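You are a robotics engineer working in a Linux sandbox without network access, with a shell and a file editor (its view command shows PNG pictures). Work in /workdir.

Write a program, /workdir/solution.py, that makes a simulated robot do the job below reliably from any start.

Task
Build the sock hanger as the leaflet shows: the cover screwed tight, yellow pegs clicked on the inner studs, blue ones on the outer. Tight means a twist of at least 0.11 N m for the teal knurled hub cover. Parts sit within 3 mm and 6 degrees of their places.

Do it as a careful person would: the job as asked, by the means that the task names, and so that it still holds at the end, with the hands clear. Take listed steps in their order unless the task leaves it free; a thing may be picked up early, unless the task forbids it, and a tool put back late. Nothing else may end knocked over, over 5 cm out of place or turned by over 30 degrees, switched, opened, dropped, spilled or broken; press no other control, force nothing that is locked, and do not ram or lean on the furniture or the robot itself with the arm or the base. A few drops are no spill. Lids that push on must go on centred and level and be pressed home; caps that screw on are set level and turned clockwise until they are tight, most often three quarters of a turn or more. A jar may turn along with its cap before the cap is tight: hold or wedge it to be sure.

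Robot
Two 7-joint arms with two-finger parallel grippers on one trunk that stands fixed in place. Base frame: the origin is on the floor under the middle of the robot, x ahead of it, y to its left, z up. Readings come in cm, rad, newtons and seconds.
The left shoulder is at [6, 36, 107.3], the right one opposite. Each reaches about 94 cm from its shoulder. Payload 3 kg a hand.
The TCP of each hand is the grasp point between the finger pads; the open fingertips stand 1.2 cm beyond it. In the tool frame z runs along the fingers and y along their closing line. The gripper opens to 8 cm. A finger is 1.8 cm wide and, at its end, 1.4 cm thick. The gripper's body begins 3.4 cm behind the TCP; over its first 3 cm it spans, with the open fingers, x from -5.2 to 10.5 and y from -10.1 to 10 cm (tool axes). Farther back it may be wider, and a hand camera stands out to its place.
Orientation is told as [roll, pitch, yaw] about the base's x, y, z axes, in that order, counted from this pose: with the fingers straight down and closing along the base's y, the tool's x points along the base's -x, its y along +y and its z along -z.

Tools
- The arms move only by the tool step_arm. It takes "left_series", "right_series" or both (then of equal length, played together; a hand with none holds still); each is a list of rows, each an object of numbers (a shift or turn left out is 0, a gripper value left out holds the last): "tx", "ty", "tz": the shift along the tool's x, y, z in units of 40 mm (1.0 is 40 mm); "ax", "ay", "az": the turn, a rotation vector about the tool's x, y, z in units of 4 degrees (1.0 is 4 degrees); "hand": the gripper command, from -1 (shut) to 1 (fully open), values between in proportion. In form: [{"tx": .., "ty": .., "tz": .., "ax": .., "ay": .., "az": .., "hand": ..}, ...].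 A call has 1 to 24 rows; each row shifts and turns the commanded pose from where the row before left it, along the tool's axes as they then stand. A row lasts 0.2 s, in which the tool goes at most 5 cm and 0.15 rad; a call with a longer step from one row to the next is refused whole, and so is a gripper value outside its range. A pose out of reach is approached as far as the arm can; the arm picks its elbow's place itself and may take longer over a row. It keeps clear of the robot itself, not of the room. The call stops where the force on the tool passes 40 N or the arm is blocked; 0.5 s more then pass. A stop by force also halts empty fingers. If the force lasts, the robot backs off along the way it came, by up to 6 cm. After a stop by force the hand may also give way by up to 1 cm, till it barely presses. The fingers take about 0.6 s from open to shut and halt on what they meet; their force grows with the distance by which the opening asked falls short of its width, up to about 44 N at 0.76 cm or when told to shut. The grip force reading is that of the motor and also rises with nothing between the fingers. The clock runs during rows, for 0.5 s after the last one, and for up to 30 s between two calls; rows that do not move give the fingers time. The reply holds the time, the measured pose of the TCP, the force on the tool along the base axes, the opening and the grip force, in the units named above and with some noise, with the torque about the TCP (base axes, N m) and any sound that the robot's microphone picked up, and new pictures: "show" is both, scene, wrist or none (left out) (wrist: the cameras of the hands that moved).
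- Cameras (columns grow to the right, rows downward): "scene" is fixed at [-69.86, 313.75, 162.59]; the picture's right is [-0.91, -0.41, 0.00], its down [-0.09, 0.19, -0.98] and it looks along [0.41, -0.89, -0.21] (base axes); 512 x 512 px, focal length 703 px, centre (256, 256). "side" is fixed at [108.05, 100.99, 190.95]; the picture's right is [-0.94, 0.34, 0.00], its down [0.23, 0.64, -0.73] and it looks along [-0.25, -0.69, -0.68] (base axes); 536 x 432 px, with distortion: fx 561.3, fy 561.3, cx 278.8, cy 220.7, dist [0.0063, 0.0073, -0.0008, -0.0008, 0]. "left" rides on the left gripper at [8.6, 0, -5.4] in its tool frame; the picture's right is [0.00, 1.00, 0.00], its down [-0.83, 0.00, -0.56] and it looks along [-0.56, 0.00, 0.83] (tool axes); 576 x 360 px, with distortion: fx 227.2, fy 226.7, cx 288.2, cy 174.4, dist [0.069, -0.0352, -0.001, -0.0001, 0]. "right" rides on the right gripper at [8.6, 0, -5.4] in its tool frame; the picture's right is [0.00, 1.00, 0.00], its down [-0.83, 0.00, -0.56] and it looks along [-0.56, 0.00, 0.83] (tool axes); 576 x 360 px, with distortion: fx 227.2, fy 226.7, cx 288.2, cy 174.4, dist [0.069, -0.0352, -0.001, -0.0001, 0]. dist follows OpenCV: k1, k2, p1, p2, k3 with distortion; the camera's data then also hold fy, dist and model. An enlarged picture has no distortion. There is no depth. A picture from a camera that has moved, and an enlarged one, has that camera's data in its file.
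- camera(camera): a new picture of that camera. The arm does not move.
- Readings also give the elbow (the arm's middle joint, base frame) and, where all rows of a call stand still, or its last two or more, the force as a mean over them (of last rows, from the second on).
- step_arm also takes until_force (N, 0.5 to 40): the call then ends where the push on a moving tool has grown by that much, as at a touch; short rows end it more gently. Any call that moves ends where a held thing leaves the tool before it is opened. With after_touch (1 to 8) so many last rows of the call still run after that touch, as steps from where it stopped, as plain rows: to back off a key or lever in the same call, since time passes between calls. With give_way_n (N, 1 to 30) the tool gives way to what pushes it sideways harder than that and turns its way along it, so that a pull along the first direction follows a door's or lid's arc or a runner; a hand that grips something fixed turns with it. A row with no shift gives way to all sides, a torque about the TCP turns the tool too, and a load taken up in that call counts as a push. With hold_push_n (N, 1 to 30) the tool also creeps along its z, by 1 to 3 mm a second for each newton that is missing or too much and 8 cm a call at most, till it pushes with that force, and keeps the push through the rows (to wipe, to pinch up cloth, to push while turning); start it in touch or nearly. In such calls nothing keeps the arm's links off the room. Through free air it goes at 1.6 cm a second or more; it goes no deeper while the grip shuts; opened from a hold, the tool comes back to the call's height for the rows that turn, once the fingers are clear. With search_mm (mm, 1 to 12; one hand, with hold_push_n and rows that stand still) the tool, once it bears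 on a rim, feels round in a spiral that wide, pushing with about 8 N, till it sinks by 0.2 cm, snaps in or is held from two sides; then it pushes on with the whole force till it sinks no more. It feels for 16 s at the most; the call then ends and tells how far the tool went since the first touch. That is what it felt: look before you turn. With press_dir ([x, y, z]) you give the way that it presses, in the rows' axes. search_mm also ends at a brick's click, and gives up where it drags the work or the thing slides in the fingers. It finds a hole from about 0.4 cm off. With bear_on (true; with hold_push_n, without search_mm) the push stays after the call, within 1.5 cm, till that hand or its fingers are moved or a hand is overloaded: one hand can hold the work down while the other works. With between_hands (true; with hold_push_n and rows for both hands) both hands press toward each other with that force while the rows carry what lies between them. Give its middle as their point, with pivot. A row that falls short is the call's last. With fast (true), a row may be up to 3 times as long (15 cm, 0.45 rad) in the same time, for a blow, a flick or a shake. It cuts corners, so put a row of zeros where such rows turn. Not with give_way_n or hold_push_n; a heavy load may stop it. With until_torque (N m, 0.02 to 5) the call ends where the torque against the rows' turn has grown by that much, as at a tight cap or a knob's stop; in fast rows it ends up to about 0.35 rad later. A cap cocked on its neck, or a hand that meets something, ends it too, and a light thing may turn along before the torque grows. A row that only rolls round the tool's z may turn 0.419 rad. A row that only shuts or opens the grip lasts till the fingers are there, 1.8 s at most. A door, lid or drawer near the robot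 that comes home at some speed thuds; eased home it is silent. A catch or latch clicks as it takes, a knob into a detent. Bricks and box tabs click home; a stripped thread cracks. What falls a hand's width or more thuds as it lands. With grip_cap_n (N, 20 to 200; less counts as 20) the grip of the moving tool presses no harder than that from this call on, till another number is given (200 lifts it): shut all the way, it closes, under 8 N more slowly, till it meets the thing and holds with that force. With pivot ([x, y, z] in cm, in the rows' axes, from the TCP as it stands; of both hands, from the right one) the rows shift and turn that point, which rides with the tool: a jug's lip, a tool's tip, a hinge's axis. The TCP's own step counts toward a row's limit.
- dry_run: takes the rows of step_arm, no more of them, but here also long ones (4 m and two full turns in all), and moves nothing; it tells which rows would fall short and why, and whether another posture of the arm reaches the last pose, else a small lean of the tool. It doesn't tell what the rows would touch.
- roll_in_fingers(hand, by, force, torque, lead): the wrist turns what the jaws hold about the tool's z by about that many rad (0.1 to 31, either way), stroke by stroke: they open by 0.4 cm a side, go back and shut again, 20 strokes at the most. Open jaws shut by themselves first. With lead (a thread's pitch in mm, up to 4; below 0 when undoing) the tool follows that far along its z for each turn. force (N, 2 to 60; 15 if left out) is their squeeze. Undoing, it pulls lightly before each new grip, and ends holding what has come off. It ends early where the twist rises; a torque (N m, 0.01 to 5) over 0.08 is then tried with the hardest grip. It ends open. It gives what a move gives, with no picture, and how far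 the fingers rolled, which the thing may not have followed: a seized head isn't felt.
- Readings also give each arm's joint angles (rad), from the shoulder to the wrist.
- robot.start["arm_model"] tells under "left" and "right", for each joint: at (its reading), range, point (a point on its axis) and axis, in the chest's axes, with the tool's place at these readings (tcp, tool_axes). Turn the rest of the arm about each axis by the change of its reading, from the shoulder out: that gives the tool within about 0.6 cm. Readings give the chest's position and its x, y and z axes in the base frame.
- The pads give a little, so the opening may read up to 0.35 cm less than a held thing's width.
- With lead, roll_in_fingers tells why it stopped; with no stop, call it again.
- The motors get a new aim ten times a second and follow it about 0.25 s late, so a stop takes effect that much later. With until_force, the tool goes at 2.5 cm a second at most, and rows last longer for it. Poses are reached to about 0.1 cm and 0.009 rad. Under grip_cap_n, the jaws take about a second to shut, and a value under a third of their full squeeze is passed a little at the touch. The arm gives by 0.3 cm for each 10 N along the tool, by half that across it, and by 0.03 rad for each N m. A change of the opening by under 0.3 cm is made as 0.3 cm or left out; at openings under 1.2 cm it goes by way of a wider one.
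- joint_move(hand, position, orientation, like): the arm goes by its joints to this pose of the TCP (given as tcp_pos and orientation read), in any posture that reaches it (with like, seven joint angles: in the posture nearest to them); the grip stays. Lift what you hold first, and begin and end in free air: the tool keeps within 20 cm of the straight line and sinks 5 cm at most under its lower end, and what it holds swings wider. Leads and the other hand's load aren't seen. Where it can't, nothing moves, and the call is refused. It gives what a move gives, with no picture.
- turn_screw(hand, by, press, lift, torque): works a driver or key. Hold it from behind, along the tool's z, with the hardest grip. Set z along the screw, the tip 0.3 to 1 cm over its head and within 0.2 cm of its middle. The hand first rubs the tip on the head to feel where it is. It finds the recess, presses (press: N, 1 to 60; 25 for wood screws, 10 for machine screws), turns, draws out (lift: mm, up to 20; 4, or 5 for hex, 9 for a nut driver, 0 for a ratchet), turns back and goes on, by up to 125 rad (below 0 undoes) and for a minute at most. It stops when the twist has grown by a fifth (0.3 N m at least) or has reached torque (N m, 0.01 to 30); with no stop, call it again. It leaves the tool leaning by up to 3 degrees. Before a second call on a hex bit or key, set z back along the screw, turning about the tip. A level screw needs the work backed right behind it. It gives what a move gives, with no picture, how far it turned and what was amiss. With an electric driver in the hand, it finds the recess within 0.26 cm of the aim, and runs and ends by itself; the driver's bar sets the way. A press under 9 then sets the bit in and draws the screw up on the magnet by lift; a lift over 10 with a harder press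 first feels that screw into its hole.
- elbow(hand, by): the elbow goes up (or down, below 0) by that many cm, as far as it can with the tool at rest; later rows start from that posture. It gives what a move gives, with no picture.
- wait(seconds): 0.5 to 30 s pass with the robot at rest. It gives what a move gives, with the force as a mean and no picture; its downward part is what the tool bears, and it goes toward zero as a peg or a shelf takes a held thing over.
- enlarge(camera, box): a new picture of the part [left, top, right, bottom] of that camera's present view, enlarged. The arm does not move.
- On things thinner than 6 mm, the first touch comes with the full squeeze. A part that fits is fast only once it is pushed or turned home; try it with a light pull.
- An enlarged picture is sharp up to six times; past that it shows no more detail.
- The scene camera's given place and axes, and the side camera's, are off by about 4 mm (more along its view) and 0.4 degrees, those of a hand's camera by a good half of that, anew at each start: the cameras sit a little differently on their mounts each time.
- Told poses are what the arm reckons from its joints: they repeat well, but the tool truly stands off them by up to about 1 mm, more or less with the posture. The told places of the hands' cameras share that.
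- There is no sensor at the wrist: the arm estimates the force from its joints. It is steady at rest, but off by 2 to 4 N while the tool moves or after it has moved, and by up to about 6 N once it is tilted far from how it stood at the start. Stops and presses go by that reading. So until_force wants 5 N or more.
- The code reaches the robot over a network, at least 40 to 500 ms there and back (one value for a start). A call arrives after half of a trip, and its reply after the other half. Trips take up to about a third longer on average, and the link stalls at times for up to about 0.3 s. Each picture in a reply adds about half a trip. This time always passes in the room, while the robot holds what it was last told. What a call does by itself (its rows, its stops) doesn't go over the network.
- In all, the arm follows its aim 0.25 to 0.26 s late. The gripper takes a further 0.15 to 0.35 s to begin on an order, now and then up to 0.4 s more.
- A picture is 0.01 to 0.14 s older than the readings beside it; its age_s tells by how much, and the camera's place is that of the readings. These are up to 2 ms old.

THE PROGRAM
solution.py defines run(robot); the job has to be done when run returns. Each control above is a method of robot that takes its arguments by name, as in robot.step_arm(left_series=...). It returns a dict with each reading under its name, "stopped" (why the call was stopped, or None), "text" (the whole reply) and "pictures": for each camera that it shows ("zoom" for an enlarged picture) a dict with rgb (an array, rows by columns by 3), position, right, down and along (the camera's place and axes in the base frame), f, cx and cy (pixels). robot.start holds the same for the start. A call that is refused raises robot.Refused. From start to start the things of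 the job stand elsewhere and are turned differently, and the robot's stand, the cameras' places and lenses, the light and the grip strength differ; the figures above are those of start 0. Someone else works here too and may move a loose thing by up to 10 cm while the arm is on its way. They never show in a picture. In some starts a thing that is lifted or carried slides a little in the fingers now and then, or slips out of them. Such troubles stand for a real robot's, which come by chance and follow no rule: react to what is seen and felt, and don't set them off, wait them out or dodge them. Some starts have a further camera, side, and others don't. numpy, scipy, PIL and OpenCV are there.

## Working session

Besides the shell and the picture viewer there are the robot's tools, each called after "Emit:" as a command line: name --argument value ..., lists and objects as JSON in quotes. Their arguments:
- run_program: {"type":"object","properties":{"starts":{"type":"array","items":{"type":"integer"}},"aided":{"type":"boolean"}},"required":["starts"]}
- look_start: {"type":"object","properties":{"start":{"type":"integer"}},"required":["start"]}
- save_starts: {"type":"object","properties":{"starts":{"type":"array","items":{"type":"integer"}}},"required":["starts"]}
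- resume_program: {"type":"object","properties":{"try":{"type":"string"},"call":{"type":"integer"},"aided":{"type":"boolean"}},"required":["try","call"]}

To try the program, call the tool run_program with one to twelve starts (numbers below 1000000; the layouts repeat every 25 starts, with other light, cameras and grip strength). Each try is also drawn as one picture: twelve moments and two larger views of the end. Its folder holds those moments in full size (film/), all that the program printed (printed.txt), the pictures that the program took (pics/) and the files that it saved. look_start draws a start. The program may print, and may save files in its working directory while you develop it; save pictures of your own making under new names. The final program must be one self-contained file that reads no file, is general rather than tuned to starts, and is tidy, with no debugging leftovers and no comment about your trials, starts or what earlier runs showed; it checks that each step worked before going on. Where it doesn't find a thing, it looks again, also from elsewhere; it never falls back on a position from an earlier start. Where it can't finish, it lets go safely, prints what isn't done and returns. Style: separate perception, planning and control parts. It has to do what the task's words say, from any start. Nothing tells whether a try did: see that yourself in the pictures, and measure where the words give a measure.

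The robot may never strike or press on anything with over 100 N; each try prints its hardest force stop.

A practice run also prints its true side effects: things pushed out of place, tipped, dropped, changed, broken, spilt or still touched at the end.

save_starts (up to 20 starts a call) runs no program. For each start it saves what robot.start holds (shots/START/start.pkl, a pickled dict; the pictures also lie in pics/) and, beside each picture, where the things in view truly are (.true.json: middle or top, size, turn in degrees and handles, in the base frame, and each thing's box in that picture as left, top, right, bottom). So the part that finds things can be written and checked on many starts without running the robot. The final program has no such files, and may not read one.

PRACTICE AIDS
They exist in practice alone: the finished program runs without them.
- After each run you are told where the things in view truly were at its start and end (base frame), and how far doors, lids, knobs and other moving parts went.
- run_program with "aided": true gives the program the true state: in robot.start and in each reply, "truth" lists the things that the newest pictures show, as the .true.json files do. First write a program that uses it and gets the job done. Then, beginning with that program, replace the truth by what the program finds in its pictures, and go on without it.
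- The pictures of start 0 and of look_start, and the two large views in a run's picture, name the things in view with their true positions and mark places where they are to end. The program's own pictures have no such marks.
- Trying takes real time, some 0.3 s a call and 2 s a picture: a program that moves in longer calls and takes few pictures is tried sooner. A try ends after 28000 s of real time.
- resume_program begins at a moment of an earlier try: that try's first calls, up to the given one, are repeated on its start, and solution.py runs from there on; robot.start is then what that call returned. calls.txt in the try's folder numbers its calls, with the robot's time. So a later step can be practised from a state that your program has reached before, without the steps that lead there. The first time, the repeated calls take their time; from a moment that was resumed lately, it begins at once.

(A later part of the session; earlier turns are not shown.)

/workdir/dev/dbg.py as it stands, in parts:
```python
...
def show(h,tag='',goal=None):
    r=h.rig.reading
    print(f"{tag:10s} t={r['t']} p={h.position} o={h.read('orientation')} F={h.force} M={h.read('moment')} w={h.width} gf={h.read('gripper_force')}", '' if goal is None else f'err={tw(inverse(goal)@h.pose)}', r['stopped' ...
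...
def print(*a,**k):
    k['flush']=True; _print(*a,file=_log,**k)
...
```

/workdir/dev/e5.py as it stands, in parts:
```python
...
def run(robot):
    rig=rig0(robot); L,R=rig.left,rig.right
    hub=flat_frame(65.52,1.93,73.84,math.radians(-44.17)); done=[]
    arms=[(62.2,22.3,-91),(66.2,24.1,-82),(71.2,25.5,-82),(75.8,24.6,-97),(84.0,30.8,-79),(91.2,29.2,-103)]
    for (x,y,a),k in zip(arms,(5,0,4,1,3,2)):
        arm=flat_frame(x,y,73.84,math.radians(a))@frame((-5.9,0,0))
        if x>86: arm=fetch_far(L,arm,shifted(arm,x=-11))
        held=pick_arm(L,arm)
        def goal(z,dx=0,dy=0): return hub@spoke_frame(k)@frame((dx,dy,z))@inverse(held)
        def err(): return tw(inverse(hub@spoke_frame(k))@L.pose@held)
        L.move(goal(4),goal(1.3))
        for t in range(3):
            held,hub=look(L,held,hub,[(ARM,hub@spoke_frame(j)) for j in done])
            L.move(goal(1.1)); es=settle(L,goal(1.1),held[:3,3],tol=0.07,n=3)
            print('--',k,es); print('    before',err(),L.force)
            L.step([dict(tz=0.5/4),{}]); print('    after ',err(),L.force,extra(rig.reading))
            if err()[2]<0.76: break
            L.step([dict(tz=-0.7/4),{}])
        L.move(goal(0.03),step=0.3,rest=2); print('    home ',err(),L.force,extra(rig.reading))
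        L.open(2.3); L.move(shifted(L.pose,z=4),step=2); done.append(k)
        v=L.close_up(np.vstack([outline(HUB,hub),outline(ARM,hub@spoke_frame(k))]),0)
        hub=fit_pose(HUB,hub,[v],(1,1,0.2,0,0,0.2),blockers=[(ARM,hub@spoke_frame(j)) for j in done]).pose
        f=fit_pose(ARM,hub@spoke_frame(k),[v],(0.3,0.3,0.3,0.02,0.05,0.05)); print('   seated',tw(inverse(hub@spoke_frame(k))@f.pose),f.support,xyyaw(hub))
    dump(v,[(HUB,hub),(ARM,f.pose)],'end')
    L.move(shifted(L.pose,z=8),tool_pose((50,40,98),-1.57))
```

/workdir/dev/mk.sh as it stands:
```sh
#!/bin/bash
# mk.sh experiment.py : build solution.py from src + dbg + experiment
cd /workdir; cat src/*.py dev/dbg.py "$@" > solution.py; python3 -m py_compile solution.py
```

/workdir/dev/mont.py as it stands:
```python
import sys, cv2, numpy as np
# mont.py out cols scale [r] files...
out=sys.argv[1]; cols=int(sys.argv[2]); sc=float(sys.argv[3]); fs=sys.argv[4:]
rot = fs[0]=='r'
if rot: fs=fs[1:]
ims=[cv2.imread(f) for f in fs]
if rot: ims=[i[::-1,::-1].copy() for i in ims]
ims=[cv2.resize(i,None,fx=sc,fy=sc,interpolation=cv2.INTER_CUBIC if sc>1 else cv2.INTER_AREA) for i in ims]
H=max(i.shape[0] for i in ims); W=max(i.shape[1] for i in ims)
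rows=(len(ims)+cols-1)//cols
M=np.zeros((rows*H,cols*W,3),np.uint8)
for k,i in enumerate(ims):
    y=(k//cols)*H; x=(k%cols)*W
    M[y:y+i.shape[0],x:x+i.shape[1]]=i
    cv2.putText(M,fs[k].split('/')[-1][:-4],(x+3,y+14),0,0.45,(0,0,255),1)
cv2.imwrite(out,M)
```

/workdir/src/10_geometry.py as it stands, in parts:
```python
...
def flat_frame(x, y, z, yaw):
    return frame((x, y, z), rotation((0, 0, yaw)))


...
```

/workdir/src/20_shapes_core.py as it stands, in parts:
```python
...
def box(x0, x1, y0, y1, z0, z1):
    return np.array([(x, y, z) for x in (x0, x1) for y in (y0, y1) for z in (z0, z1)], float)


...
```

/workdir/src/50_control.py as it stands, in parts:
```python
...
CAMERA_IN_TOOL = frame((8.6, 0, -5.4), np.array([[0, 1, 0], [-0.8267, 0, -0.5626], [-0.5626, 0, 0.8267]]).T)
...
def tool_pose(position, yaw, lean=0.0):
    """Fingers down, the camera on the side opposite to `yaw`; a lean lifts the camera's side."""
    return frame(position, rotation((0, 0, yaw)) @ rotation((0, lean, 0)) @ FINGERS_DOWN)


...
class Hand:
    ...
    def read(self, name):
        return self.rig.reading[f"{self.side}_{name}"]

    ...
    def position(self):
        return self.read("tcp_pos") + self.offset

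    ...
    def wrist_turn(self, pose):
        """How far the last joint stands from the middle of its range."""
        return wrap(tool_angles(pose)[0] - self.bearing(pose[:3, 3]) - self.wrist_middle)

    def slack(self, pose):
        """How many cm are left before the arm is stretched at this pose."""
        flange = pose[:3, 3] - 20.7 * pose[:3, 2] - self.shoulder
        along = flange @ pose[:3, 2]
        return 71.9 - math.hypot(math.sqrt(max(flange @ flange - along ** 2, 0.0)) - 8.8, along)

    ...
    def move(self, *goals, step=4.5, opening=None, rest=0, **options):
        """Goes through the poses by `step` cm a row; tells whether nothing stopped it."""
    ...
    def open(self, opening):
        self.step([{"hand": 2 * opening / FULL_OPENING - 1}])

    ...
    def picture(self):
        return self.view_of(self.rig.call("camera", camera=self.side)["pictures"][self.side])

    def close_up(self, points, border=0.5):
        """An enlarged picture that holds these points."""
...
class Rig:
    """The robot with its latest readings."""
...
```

Emit:
resume_program --try "006_start0" --call 37

```text
start 0: the program ran to its end; ended at 198 s after 108 calls; force stops 1, the hardest at 44 N; side effects: none; picture: runs/010_start0/film.png
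truly, at the start (base frame, cm): teal hanger hub middle [77.4, 3.6, 75.3], turned -72.0 degrees; white hanger arm middle [62.2, 22.3, 75.1], turned -91.0 degrees; white hanger arm middle [66.2, 24.1, 75.1], turned -82.0 degrees; white hanger arm middle [71.2, 25.5, 75.1], turned -82.0 degrees; white hanger arm middle [75.8, 24.6, 75.1], turned -97.0 degrees; white hanger arm middle [91.2, 29.2, 75.1], turned -103.0 degrees; white hanger arm middle [84.0, 30.8, 75.1], turned -79.0 degrees; teal knurled hub cover middle [59.2, -28.6, 75.0], turned -84.0 degrees; yellow hanger peg middle [70.8, -27.6, 78.0], turned -62.0 degrees; yellow hanger peg middle [82.7, -38.3, 78.0], turned -62.0 degrees; yellow hanger peg middle [75.5, -36.4, 78.0], turned -62.0 degrees; yellow hanger peg middle [78.0, -29.5, 78.0], turned -62.0 degrees; yellow hanger peg middle [82.8, -26.9, 78.0], turned -62.0 degrees; yellow hanger peg middle [85.2, -31.3, 78.0], turned -62.0 degrees; blue hanger peg middle [73.1, -32.0, 78.0], turned -62.0 degrees; blue hanger peg middle [77.8, -40.9, 78.0], turned -62.0 degrees
truly, at the end (base frame, cm): teal hanger hub middle [70.1, 1.2, 75.3], turned -105.0 degrees; white hanger arm middle [63.4, -6.4, 75.1], turned -104.0 degrees; white hanger arm middle [72.0, -4.0, 75.1], turned -45.0 degrees; white hanger arm middle [68.4, 21.4, 75.1], turned -88.0 degrees; white hanger arm middle [74.2, 4.9, 75.1], turned 18.0 degrees; white hanger arm middle [68.9, 11.3, 75.6], turned 63.0 degrees; white hanger arm middle [59.1, 8.5, 75.1], turned 138.0 degrees; teal knurled hub cover middle [59.2, -28.6, 75.0], turned -84.0 degrees; yellow hanger peg middle [70.8, -27.6, 78.0], turned -62.0 degrees; yellow hanger peg middle [82.7, -38.3, 78.0], turned -62.0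 degrees; yellow hanger peg middle [75.5, -36.4, 78.0], turned -62.0 degrees; yellow hanger peg middle [78.0, -29.5, 78.0], turned -62.0 degrees; yellow hanger peg middle [82.8, -26.9, 78.0], turned -62.0 degrees; yellow hanger peg middle [85.2, -31.3, 78.0], turned -62.0 degrees; blue hanger peg middle [73.1, -32.0, 78.0], turned -62.0 degrees; blue hanger peg middle [77.8, -40.9, 78.0], turned -62.0 degrees
```

```bash
cd /workdir && cat $(ls -d runs/* | tail -1)/log.txt
```

```text
  fit None [ 62.262  28.191  73.839 -91.13 ] 0.93 286
at         t=65.4 p=[62.197 25.179 75.331] o=[0.0, -0.004, -1.592] F=[-1.2  1.4  0.3] M=[-0.23, 0.0, 0.05] w=2.25 gf=0.1 err=[-0.113 -0.006  0.058 -0.184 -0.263  0.049]  
shut       t=66.9 p=[62.187 25.219 75.331] o=[0.0, -0.004, -1.592] F=[-1.2  0.9 -0.5] M=[-0.18, -0.04, 0.04] w=1.33 gf=44.1 err=[-0.073 -0.016  0.058 -0.184 -0.263  0.049]  
held change [-0.035  0.006 -0.021 -0.    -0.05  -0.008] 1.0 hub [ 65.526   1.93   73.844 -44.194] 0.88
-- 5 [[-0.05, 0.03, 0.05]]
    before [-0.013 -0.051  1.153  0.043  0.374  0.27 ] [-2.1 -0.8 -0.8]
    after  [-0.057 -0.041  0.633  0.043  0.374  0.27 ] [-2.  -0.5 -0.2] 
    home  [-0.01  -0.022  0.033 -0.186 -0.198 -0.247] [-1.8 -0.2  0.1] 
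   seated [ 0.028 -0.007  0.006 -0.021  0.225 -0.31 ] 0.9186721444129944 [ 65.545   1.885  73.869 -44.212]
  fit None [ 65.292  29.91   73.84  -82.29 ] 0.9 281
at         t=80.6 p=[65.761 27.055 75.361] o=[-0.001, 0.005, -1.433] F=[-1.   0.3  1.2] M=[0.04, 0.02, -0.04] w=2.33 gf=0.2 err=[ 0.008  0.081  0.029  0.006  0.483 -0.269]  
shut       t=81.9 p=[65.751 27.035 75.351] o=[-0.002, 0.005, -1.435] F=[-1.   0.3  0.6] M=[0.03, 0.03, -0.04] w=1.34 gf=44.4 err=[-0.01   0.069  0.039  0.064  0.483 -0.155]  
held change [ 0.053  0.066  0.015 -0.001  0.031 -0.093] 0.85 hub [ 65.509   1.892  73.839 -44.09 ] 0.85
-- 0 [[0.09, 0.06, 0.05], [-0.01, 0.04, -0.07]]
    before [-0.04   0.022  1.034 -0.113  0.123 -0.029] [-0.7  0.4  0.2]
    after  [ 0.025  0.024  0.65  -0.112 -0.163 -0.087] [-1.6  0.8  3.1] 
    home  [-0.035 -0.002  0.021 -0.111 -0.335  0.027] [-0.6  0.5  4. ] 
   seated [-0.011  0.021  0.001 -0.004  0.177 -0.467] 0.9255902171134949 [ 65.483   1.973  73.861 -43.622]
  fit None [ 70.322  31.273  73.84  -82.538] 0.91 280
at         t=97.1 p=[70.719 28.414 75.314] o=[0.004, 0.002, -1.436] F=[-3.3  1.3 -0.2] M=[-0.14, -0.29, -0.22] w=2.33 gf=0.1 err=[ 0.013  0.023  0.076 -0.232  0.196 -0.373]  
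shut       t=98.4 p=[70.659 28.394 75.284] o=[0.002, 0.0, -1.445] F=[-2.3  1.2 -0.5] M=[-0.13, -0.21, -0.27] w=1.35 gf=44.4 err=[ 0.001 -0.039  0.106 -0.118  0.081  0.143]  
held change [-0.097  0.029 -0.009 -0.001  0.019  0.012] 0.22 hub [ 65.468   2.01   73.828 -43.145] 0.77
-- 4 [[0.01, 0.03, -0.02]]
    before [-0.016 -0.024  1.077 -0.122  0.209 -0.174] [-1.2  0.6 -0.8]
    after  [-0.    -0.026  0.571 -0.008  0.094  0.055] [-1.9  0.   0.8] 
    home  [-0.016 -0.042  0.061 -0.008  0.094  0.055] [-1.2  0.3  1.5] 
   seated [ 0.017  0.054  0.012 -0.019  0.025 -0.064] 0.14008018374443054 [ 65.49    1.983  73.87  -43.299]
  fit None [ 76.438  30.412  73.84  -96.774] 0.9 283
at         t=113.2 p=[76.191 27.532 75.388] o=[0.002, 0.002, -1.688] F=[0.  1.1 2.7] M=[-0.2, -0.03, -0.14] w=2.3 gf=0.1 err=[ 0.01   0.095  0.002 -0.18   0.287  0.034]  
shut       t=114.5 p=[76.111 27.562 75.318] o=[0.003, 0.004, -1.688] F=[-1.5 -0.1 -0.9] M=[-0.03, -0.16, -0.07] w=1.33 gf=43.8 err=[ 0.031  0.012  0.072 -0.238  0.402  0.034]  
held change [-0.081  0.064 -0.004 -0.001 -0.007 -0.11 ] 1.0 hub [ 65.489   2.008  73.861 -43.233] 0.82
-- 1 [[0.01, -0.01, 0.05]]
    before [ 0.002 -0.014  1.149 -0.335  0.064  0.403] [-2.2 -0.4  0.2]
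    after  [-0.002  0.008  0.619 -0.335  0.064  0.403] [-0.8 -0.4  1.1] 
    home  [ 0.037 -0.009  0.078  0.296 -0.161  0.457] [-1.9  0.6  1. ] 
   seated [ 0.03  -0.03   0.019  0.    -0.149  1.727] 0.4647165536880493 [ 65.504   1.906  73.847 -44.723]
  fit None [ 82.884  36.566  73.84  -79.513] 0.86 284
at         t=131.1 p=[83.398 33.694 75.421] o=[0.005, -0.002, -1.386] F=[-1.1  0.8 -2.5] M=[-0.18, -0.24, 0.07] w=2.34 gf=0.0 err=[-0.018 -0.017 -0.03  -0.371 -0.03  -0.246]  
shut       t=132.4 p=[83.378 33.684 75.361] o=[0.003, -0.002, -1.396] F=[-0.8  2.4 -2. ] M=[-0.34, -0.24, 0.07] w=1.34 gf=43.7 err=[-0.024 -0.038  0.03  -0.255 -0.031  0.327]  
held change [-0.032 -0.014 -0.021  0.    -0.036  0.033] 0.99 hub [ 65.513   1.81   73.84  -44.255] 0.83
-- 3 [[0.04, 0.01, -0.0]]
    before [-0.022 -0.032  1.099 -0.068 -0.183 -0.391] [-2.   1.   0.7]
    after  [ 0.02  -0.061  0.629 -0.068 -0.183 -0.391] [-3.   0.4  1.2] 
    home  [-0.015  0.019  0.019 -0.068 -0.183  0.125] [-1.6 -1.1  0.3] 
   seated [ 0.005  0.037 -0.011  0.004  0.096 -0.015] 0.8868204355239868 [ 65.507   1.843  73.833 -44.071]
lean 0.38
far hover  t=148.3 p=[89.611 29.57  80.45 ] o=[0.01, 0.377, 3.068] F=[-1.6  0.3 -0.4] M=[-0.06, -0.14, 0.06] w=2.33 gf=0.1 err=[-0.12  -0.048  0.031 -0.505 -0.182 -0.131]  
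  fit far [  92.491   34.837   73.834 -103.436] 0.81 545
far at     t=150.0 p=[91.178 29.302 76.744] o=[-0.003, 0.38, 3.061] F=[-1.1  0.7 -0.3] M=[0.03, -0.06, 0.09] w=2.33 gf=0.1 err=[ 0.043 -0.01   0.08   0.153  0.096  0.177]  
far shut   t=151.3 p=[91.168 29.302 76.754] o=[-0.003, 0.382, 3.061] F=[-1.2 -0.4 -0.7] M=[0.09, -0.07, 0.1] w=0.49 gf=44.0 err=[ 0.038 -0.009  0.067  0.153  0.211  0.177]  
far lift   t=152.2 p=[91.138 29.362 77.334] o=[0.0, 0.377, 3.063] F=[-1.4 -0.3  0. ] M=[0.19, -0.2, 0.05] w=0.49 gf=43.9   
far set    t=154.3 p=[80.208 29.272 76.744] o=[-0.005, 0.384, 3.072] F=[-3.3  0.3  1.9] M=[0.05, -0.19, 0.11] w=0.49 gf=44.1 err=[-0.032  0.134  0.004  0.187  0.114 -0.181]  
  fit None [  81.45    34.86    73.839 -103.251] 0.89 283
at         t=161.4 p=[80.815 31.984 75.472] o=[0.002, -0.005, -1.803] F=[-2.3  0.1  1.4] M=[-0.07, -0.04, -0.16] w=2.19 gf=0.1 err=[-0.045  0.041 -0.083 -0.146 -0.165  0.219]  
shut       t=162.5 p=[80.805 31.974 75.442] o=[0.002, -0.005, -1.803] F=[-1.4  0.   1.1] M=[-0.07, 0.03, -0.14] w=1.33 gf=43.8 err=[-0.057  0.034 -0.053 -0.146 -0.165  0.219]  
held change [-0.282  0.042 -0.011 -0.    -0.035 -0.041] 0.73 hub [ 65.489   1.87   73.883 -43.998] 0.76
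-- 2 [[0.02, -0.07, 0.18], [0.05, -0.08, 0.19], [0.06, -0.07, 0.19]]
    before [-0.053 -0.08   1.283 -0.477  0.216 -0.071] [-2.1 -1.7 14.2]
    after  [-0.05  -0.096  1.276 -0.591  0.274 -0.185] [-4.7 -0.4 21.2] 
held change [-0.129 -0.004 -0.009  0.    -0.02   0.014] 0.65 hub [ 65.536   1.891  73.873 -44.103] 0.78
-- 2 [[0.01, -0.14, 0.21], [0.01, -0.09, 0.21], [0.01, -0.05, 0.2]]
    before [-0.014 -0.035  1.301 -0.299  0.365  0.083] [-3.1 -4.1 19.6]
    after  [ 0.    -0.057  1.291 -0.471  0.365  0.083] [-5.1 -2.1 28.8] 
held change [-0.001 -0.003 -0.005  0.    -0.012  0.007] 0.61 hub [ 65.5     2.091  73.88  -44.987] 0.79
-- 2 [[-0.03, -0.05, 0.19], [-0.02, -0.03, 0.19], [0.0, -0.0, 0.18]]
    before [ 0.049  0.001  1.281  0.085  0.355 -0.152] [-4.4 -1.  23.6]
    after  [ 0.053 -0.049  1.271  0.085  0.355 -0.152] [-7.9  0.7 33.2] 
    home  [ 0.109 -0.177  1.231  0.03   0.527 -0.553] [-2.9  0.7  6.2] stops so far: 1, the hardest at 44 N | stopped in row 6 (left hand): the force on the tool passed its limit at 44 N (the readings are from after the stop); the commanded pose is now the measured one
   seated [ 0.02   0.115  0.005 -0.027  0.107  0.018] 0.20987479388713837 [ 65.527   2.345  73.839 -45.312]
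```

View /workdir/runs/010_start0/film.png

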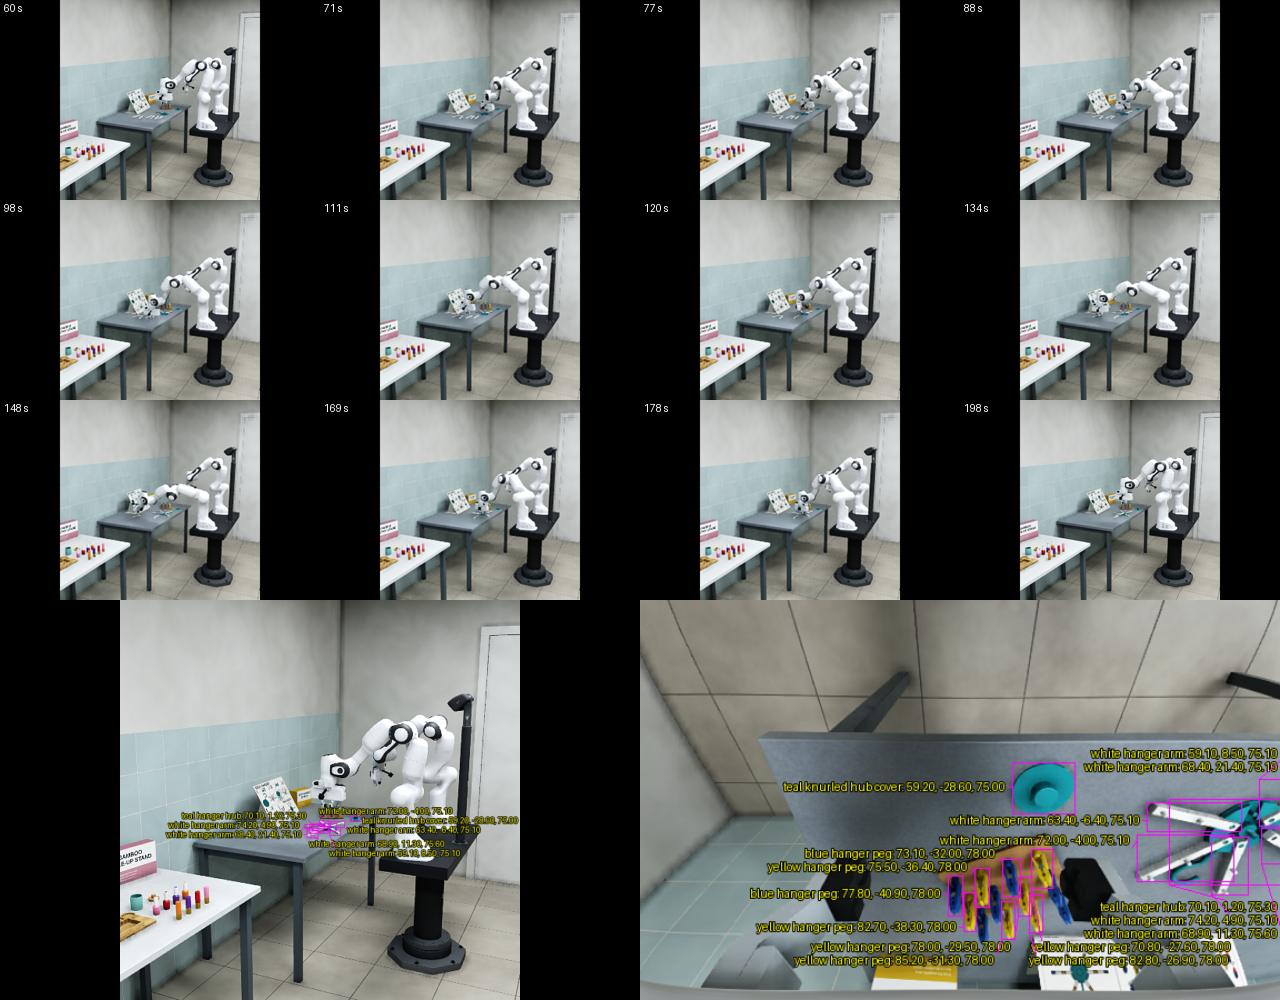

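```bash
cd /workdir && python3 dev/mont.py /tmp/m.png 4 0.7 $(ls runs/010_start0/pics/*zoom.png | sed -n '7,22p'); sed -n '58,72p' runs/010_start0/calls.txt
```

```text
58 85.6 s step_arm
59 85.8 s enlarge
60 86.9 s step_arm
61 87.8 s step_arm
62 88.9 s step_arm
63 90.5 s step_arm
64 91.7 s step_arm
65 92.8 s step_arm
66 92.9 s enlarge
67 95.2 s step_arm
68 95.4 s enlarge
69 97.1 s step_arm
70 98.4 s step_arm
71 99.6 s step_arm
72 101.1 s step_arm
```

View /tmp/m.png

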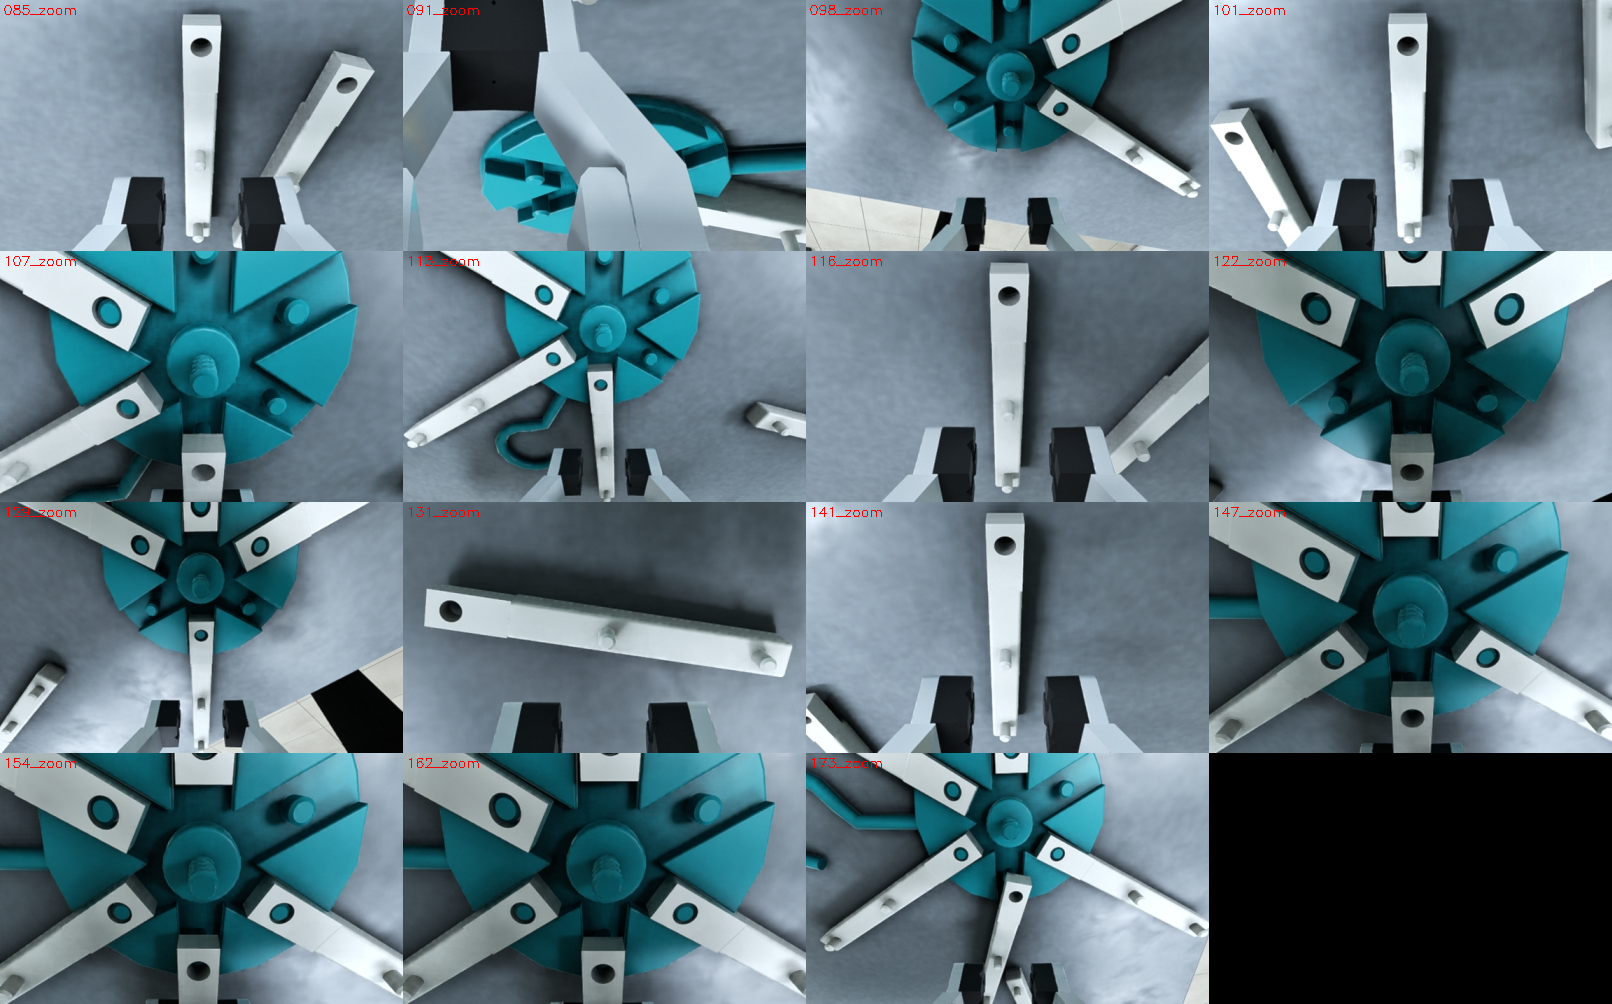

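```bash
cd /workdir
awk '$2>138 && $2<150' runs/010_start0/calls.txt; tail -3 runs/010_start0/calls.txt; head -3 runs/010_start0/calls.txt
```

```text
98 138.4 s step_arm
99 138.8 s enlarge
100 139.9 s step_arm
101 141.0 s step_arm
102 142.7 s step_arm
103 144.0 s step_arm
104 145.2 s step_arm
105 145.5 s enlarge
106 148.3 s step_arm
107 148.5 s enlarge
143 192.2 s step_arm
144 192.5 s enlarge
145 198.2 s step_arm
1 2.2 s step_arm
2 3.1 s step_arm
3 4.0 s step_arm
```

```bash
cd /workdir && python3 - <<'E'
s=open('dev/e5.py').read()
i=s.index('def run')
open('dev/sk1.py','w').write(s[:i])
r=s[i:]
r=r.replace("flat_frame(65.52,1.93,73.84,math.radians(-44.17)); done=[]","flat_frame(65.507,1.843,73.84,math.radians(-44.07)); done=[5,0,1,3]")
r=r.replace("[(62.2,22.3,-91),(66.2,24.1,-82),(71.2,25.5,-82),(75.8,24.6,-97),(84.0,30.8,-79),(91.2,29.2,-103)]","[(68.4,21.4,-88),(91.2,29.2,-103)]").replace("(5,0,4,1,3,2)","(4,2)")
r=r.replace("L.move(goal(4),goal(1.3))","L.move(goal(4),goal(1.3)); show(L,'over')")
open('dev/e5.py','w').write(r)
E
dev/mk.sh dev/sk1.py dev/e5.py
```

```text
(no output)
```

Emit:
resume_program --try "010_start0" --call 105

```text
start 0: the program ran to its end; ended at 207 s after 42 calls; force stops 2, the hardest at 51 N; side effects: octo arm2 on the floor; picture: runs/011_start0/film.png
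truly, at the start (base frame, cm): teal hanger hub middle [77.4, 3.6, 75.3], turned -72.0 degrees; white hanger arm middle [62.2, 22.3, 75.1], turned -91.0 degrees; white hanger arm middle [66.2, 24.1, 75.1], turned -82.0 degrees; white hanger arm middle [71.2, 25.5, 75.1], turned -82.0 degrees; white hanger arm middle [75.8, 24.6, 75.1], turned -97.0 degrees; white hanger arm middle [91.2, 29.2, 75.1], turned -103.0 degrees; white hanger arm middle [84.0, 30.8, 75.1], turned -79.0 degrees; teal knurled hub cover middle [59.2, -28.6, 75.0], turned -84.0 degrees; yellow hanger peg middle [70.8, -27.6, 78.0], turned -62.0 degrees; yellow hanger peg middle [82.7, -38.3, 78.0], turned -62.0 degrees; yellow hanger peg middle [75.5, -36.4, 78.0], turned -62.0 degrees; yellow hanger peg middle [78.0, -29.5, 78.0], turned -62.0 degrees; yellow hanger peg middle [82.8, -26.9, 78.0], turned -62.0 degrees; yellow hanger peg middle [85.2, -31.3, 78.0], turned -62.0 degrees; blue hanger peg middle [73.1, -32.0, 78.0], turned -62.0 degrees; blue hanger peg middle [77.8, -40.9, 78.0], turned -62.0 degrees
truly, at the end (base frame, cm): teal hanger hub middle [72.3, -0.6, 75.3], turned -105.0 degrees; white hanger arm middle [65.3, -8.1, 75.1], turned -107.0 degrees; white hanger arm middle [74.2, -5.8, 75.1], turned -44.0 degrees; white hanger arm middle [38.4, -3.1, 1.1], turned 144.0 degrees; white hanger arm middle [75.8, 24.6, 75.1], turned -97.0 degrees; white hanger arm middle [81.2, 29.1, 75.1], turned -104.0 degrees; white hanger arm middle [79.7, 30.7, 75.1], turned -103.0 degrees; teal knurled hub cover middle [59.2, -28.6, 75.0], turned -84.0 degrees; yellow hanger peg middle [70.8, -27.6, 78.0], turned -62.0 degrees; yellow hanger peg middle [82.7, -38.3, 78.0], turned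 -62.0 degrees; yellow hanger peg middle [75.5, -36.4, 78.0], turned -62.0 degrees; yellow hanger peg middle [78.0, -29.5, 78.0], turned -62.0 degrees; yellow hanger peg middle [82.8, -26.9, 78.0], turned -62.0 degrees; yellow hanger peg middle [85.2, -31.3, 78.0], turned -62.0 degrees; blue hanger peg middle [73.1, -32.0, 78.0], turned -62.0 degrees; blue hanger peg middle [77.8, -40.9, 78.0], turned -62.0 degrees
```

```bash
cd /workdir && cat $(ls -d runs/* | tail -1)/log.txt; tail -2 $(ls -d runs/* | tail -1)/calls.txt
```

```text
  fit None [ 68.161  27.364  73.84  -81.41 ] 0.02 265
at         t=154.8 p=[68.681 24.461 75.511] o=[0.005, 0.004, -1.424] F=[-2.1 -0.9  0.5] M=[0.08, -0.14, -0.09] w=2.3 gf=0.0 err=[-0.048  0.081 -0.121 -0.341  0.392  0.304]  stops so far: 1, the hardest at 51 N
shut       t=156.1 p=[68.671 24.461 75.461] o=[0.005, 0.004, -1.424] F=[ 0.1 -0.3  0.5] M=[-0.03, 0.02, -0.09] w=0.0 gf=34.5 err=[-0.047  0.071 -0.071 -0.341  0.392  0.304]  stops so far: 1, the hardest at 51 N
over       t=160.2 p=[59.741  0.051 76.901] o=[0.005, 0.005, -2.869] F=[-1.8  0.6 -0.9] M=[-0.01, -0.26, 0.0] w=0.0 gf=34.4   stops so far: 1, the hardest at 51 N
held change [-0.029  0.002 -0.002 -0.    -0.002 -0.002] 0.12 hub [ 65.492   1.825  73.821 -44.396] 0.12
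-- 4 [[-0.01, -0.01, -0.08], [0.12, 0.07, 0.05], [-0.02, 0.02, 0.02]]
    before [ 0.013 -0.026  1.125 -0.123 -0.153  0.435] [-1.6  0.8 -0.5]
    after  [ 0.021 -0.029  0.588 -0.122 -0.096  0.435] [-1.5  0.   0. ] stops so far: 1, the hardest at 51 N
    home  [-0.024  0.077  0.037  0.393 -0.099 -0.083] [-1.5 -0.4  1.4] stops so far: 1, the hardest at 51 N
   seated [ 0.024 -0.009  0.015  0.003  0.012  0.004] 0.025596855208277702 [ 65.511   1.744  73.804 -43.495]
lean 0.38
far hover  t=171.8 p=[89.744 29.54  80.622] o=[-0.003, 0.377, 3.061] F=[-3.8 -0.3 -0.1] M=[0.02, -0.36, 0.03] w=2.3 gf=0.0 err=[ 0.07  -0.029 -0.079  0.174 -0.092  0.248]  stops so far: 1, the hardest at 51 N
  fit far [  92.496   34.898   73.839 -103.423] 0.82 547
far at     t=173.4 p=[91.16  29.243 76.924] o=[0.003, 0.384, 3.065] F=[-2.5  0.3  0.8] M=[0.05, -0.17, 0.02] w=2.3 gf=0.1 err=[ 0.094  0.111 -0.089  0.014  0.41  -0.039]  stops so far: 1, the hardest at 51 N
far shut   t=174.7 p=[91.15  29.273 76.874] o=[0.003, 0.384, 3.065] F=[-2.6  0.6  0. ] M=[0.03, -0.22, -0.02] w=0.46 gf=44.5 err=[ 0.064  0.082 -0.047  0.014  0.41  -0.039]  stops so far: 1, the hardest at 51 N
far lift   t=175.6 p=[91.09  29.363 77.264] o=[0.007, 0.375, 3.066] F=[-1.8 -0.3 -0.7] M=[0.06, -0.21, -0.04] w=0.46 gf=43.9   stops so far: 1, the hardest at 51 N
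far set    t=177.7 p=[80.2   29.293 76.914] o=[0.003, 0.382, 3.069] F=[-0.2  1.2  1.6] M=[0.02, 0.09, -0.07] w=0.46 gf=43.9 err=[-0.005  0.023 -0.044 -0.074 -0.114  0.179]  stops so far: 1, the hardest at 51 N
  fit None [  81.535   34.942   73.838 -103.227] 0.9 282
at         t=184.4 p=[81.04  32.12  76.545] o=[-0.002, 0.004, -1.801] F=[-5.6  2.6 19.8] M=[-0.23, 0.2, -0.01] w=2.2 gf=2.2 err=[ 0.04   0.163 -1.156  0.107  0.238 -0.005]  stops so far: 1, the hardest at 51 N
shut       t=185.5 p=[81.09  32.1   76.565] o=[0.002, 0.002, -1.801] F=[-1.9 -0.2  1.1] M=[0.03, -0.13, -0.11] w=1.0 gf=0.1 err=[ 0.032  0.217 -1.176 -0.123  0.123 -0.005] stopped in row 1 (left hand): the force on the tool passed its limit at 40 N (the readings are from after the stop); the commanded pose is now the measured one stops so far: 2, the hardest at 51 N | stopped in row 1 (left hand): the force on the tool passed its limit at 40 N (the readings are from after the stop); the commanded pose is now the measured one
over       t=192.4 p=[66.73   7.6   77.875] o=[0.007, 0.003, 1.337] F=[-3.   0.3 -0.5] M=[-0.11, -0.2, -0.16] w=1.0 gf=0.0   stops so far: 2, the hardest at 51 N
held change [ 0.011 -0.001  0.    -0.    -0.     0.003] 0.08 hub [ 65.505   1.676  73.792 -44.815] 0.18
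-- 2 [[-0.03, -0.06, 0.07], [-0.04, -0.05, 0.07], [0.02, 0.09, -0.05]]
    before [ 0.013 -0.057  1.064 -0.267 -0.054 -0.038] [-1.6  0.8  0. ]
    after  [-0.033 -0.038  0.654 -0.267 -0.054 -0.038] [-1.7 -0.8  0.7] stops so far: 2, the hardest at 51 N
    home  [ 0.018  0.052  0.007  0.134  0.232 -0.096] [-1.8 -1.9  0. ] stops so far: 2, the hardest at 51 N
   seated [-0.057 -0.018 -0.032  0.007  0.035 -0.058] 0.03797028213739395 [ 65.484   1.64   73.799 -44.845]
146 201.6 s enlarge
147 207.2 s step_arm
```

```bash
cd /workdir
python3 - <<'E'
import pickle,numpy as np
for s in range(0,25,3):
    st=pickle.load(open(f'/workdir/shots/{s}/start.pkl','rb'))
    print(s,st['left_tcp_pos'],st['right_tcp_pos'],st['chest position'],st['chest axes'][0],list(st['pictures']),st['pictures']['left']['f'])
E
cat > dev/e6.py <<'E'
def cam_pose(pos,yaw=math.pi,lean=0.6):
    T=tool_pose((0,0,0),yaw,lean)
    return tool_pose(np.array(pos)-(T@CAMERA_IN_TOOL)[:3,3],yaw,lean)
def run(robot):
    rig=Rig(robot); L,R=rig.left,rig.right
    for h,pos in ((L,(72,20,108)),(R,(72,-22,108))):
        g=cam_pose(pos); print(h.slack(g),h.wrist_turn(g))
        h.move(g); show(h,'survey',g)
    for h in (L,R):
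        h.picture()
        y=h.position[1]
        h.close_up(box(55,92,y-22,y+22,74,74),0)
E
dev/mk.sh dev/e6.py
```

```text
0 [50.66, 14.1, 102.24] [33.36, -67.84, 102.6] [0.0, -0.01, 107.3] [1.0, 0.0, 0.0] ['scene', 'right', 'left', 'side'] 227.2
3 [55.18, 15.63, 107.09] [64.07, -27.56, 98.07] [-0.0, -0.02, 107.29] [1.0, -0.0004, 0.0] ['scene', 'right', 'left', 'side'] 227.2
6 [59.71, 10.92, 108.43] [46.74, -26.09, 107.24] [-0.01, 0.02, 107.3] [1.0, 0.0, 0.0] ['scene', 'right', 'left', 'side'] 227.2
9 [47.81, 19.29, 100.91] [57.12, -24.18, 105.34] [0.02, -0.01, 107.31] [1.0, -0.0004, 0.0] ['scene', 'right', 'left', 'side'] 227.2
12 [51.59, 27.03, 102.16] [48.85, -24.13, 97.5] [-0.0, 0.02, 107.3] [1.0, 0.0, 0.0] ['scene', 'right', 'left', 'side'] 227.2
15 [51.32, 19.08, 103.52] [34.26, -67.04, 104.03] [-0.02, 0.01, 107.32] [1.0, -0.0004, 0.0] ['scene', 'right', 'left', 'side'] 227.2
18 [53.79, 27.17, 99.91] [54.43, -23.11, 101.22] [0.02, 0.01, 107.3] [1.0, -0.0004, 0.0] ['scene', 'right', 'left', 'side'] 227.2
21 [57.69, 25.45, 99.06] [57.88, -32.25, 104.63] [0.01, -0.01, 107.3] [1.0, -0.0004, 0.0] ['scene', 'right', 'left', 'side'] 227.2
24 [60.57, 18.16, 98.84] [59.75, -30.02, 108.2] [-0.0, 0.02, 107.31] [1.0, -0.0004, 0.0] ['scene', 'right', 'left', 'side'] 227.2
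```

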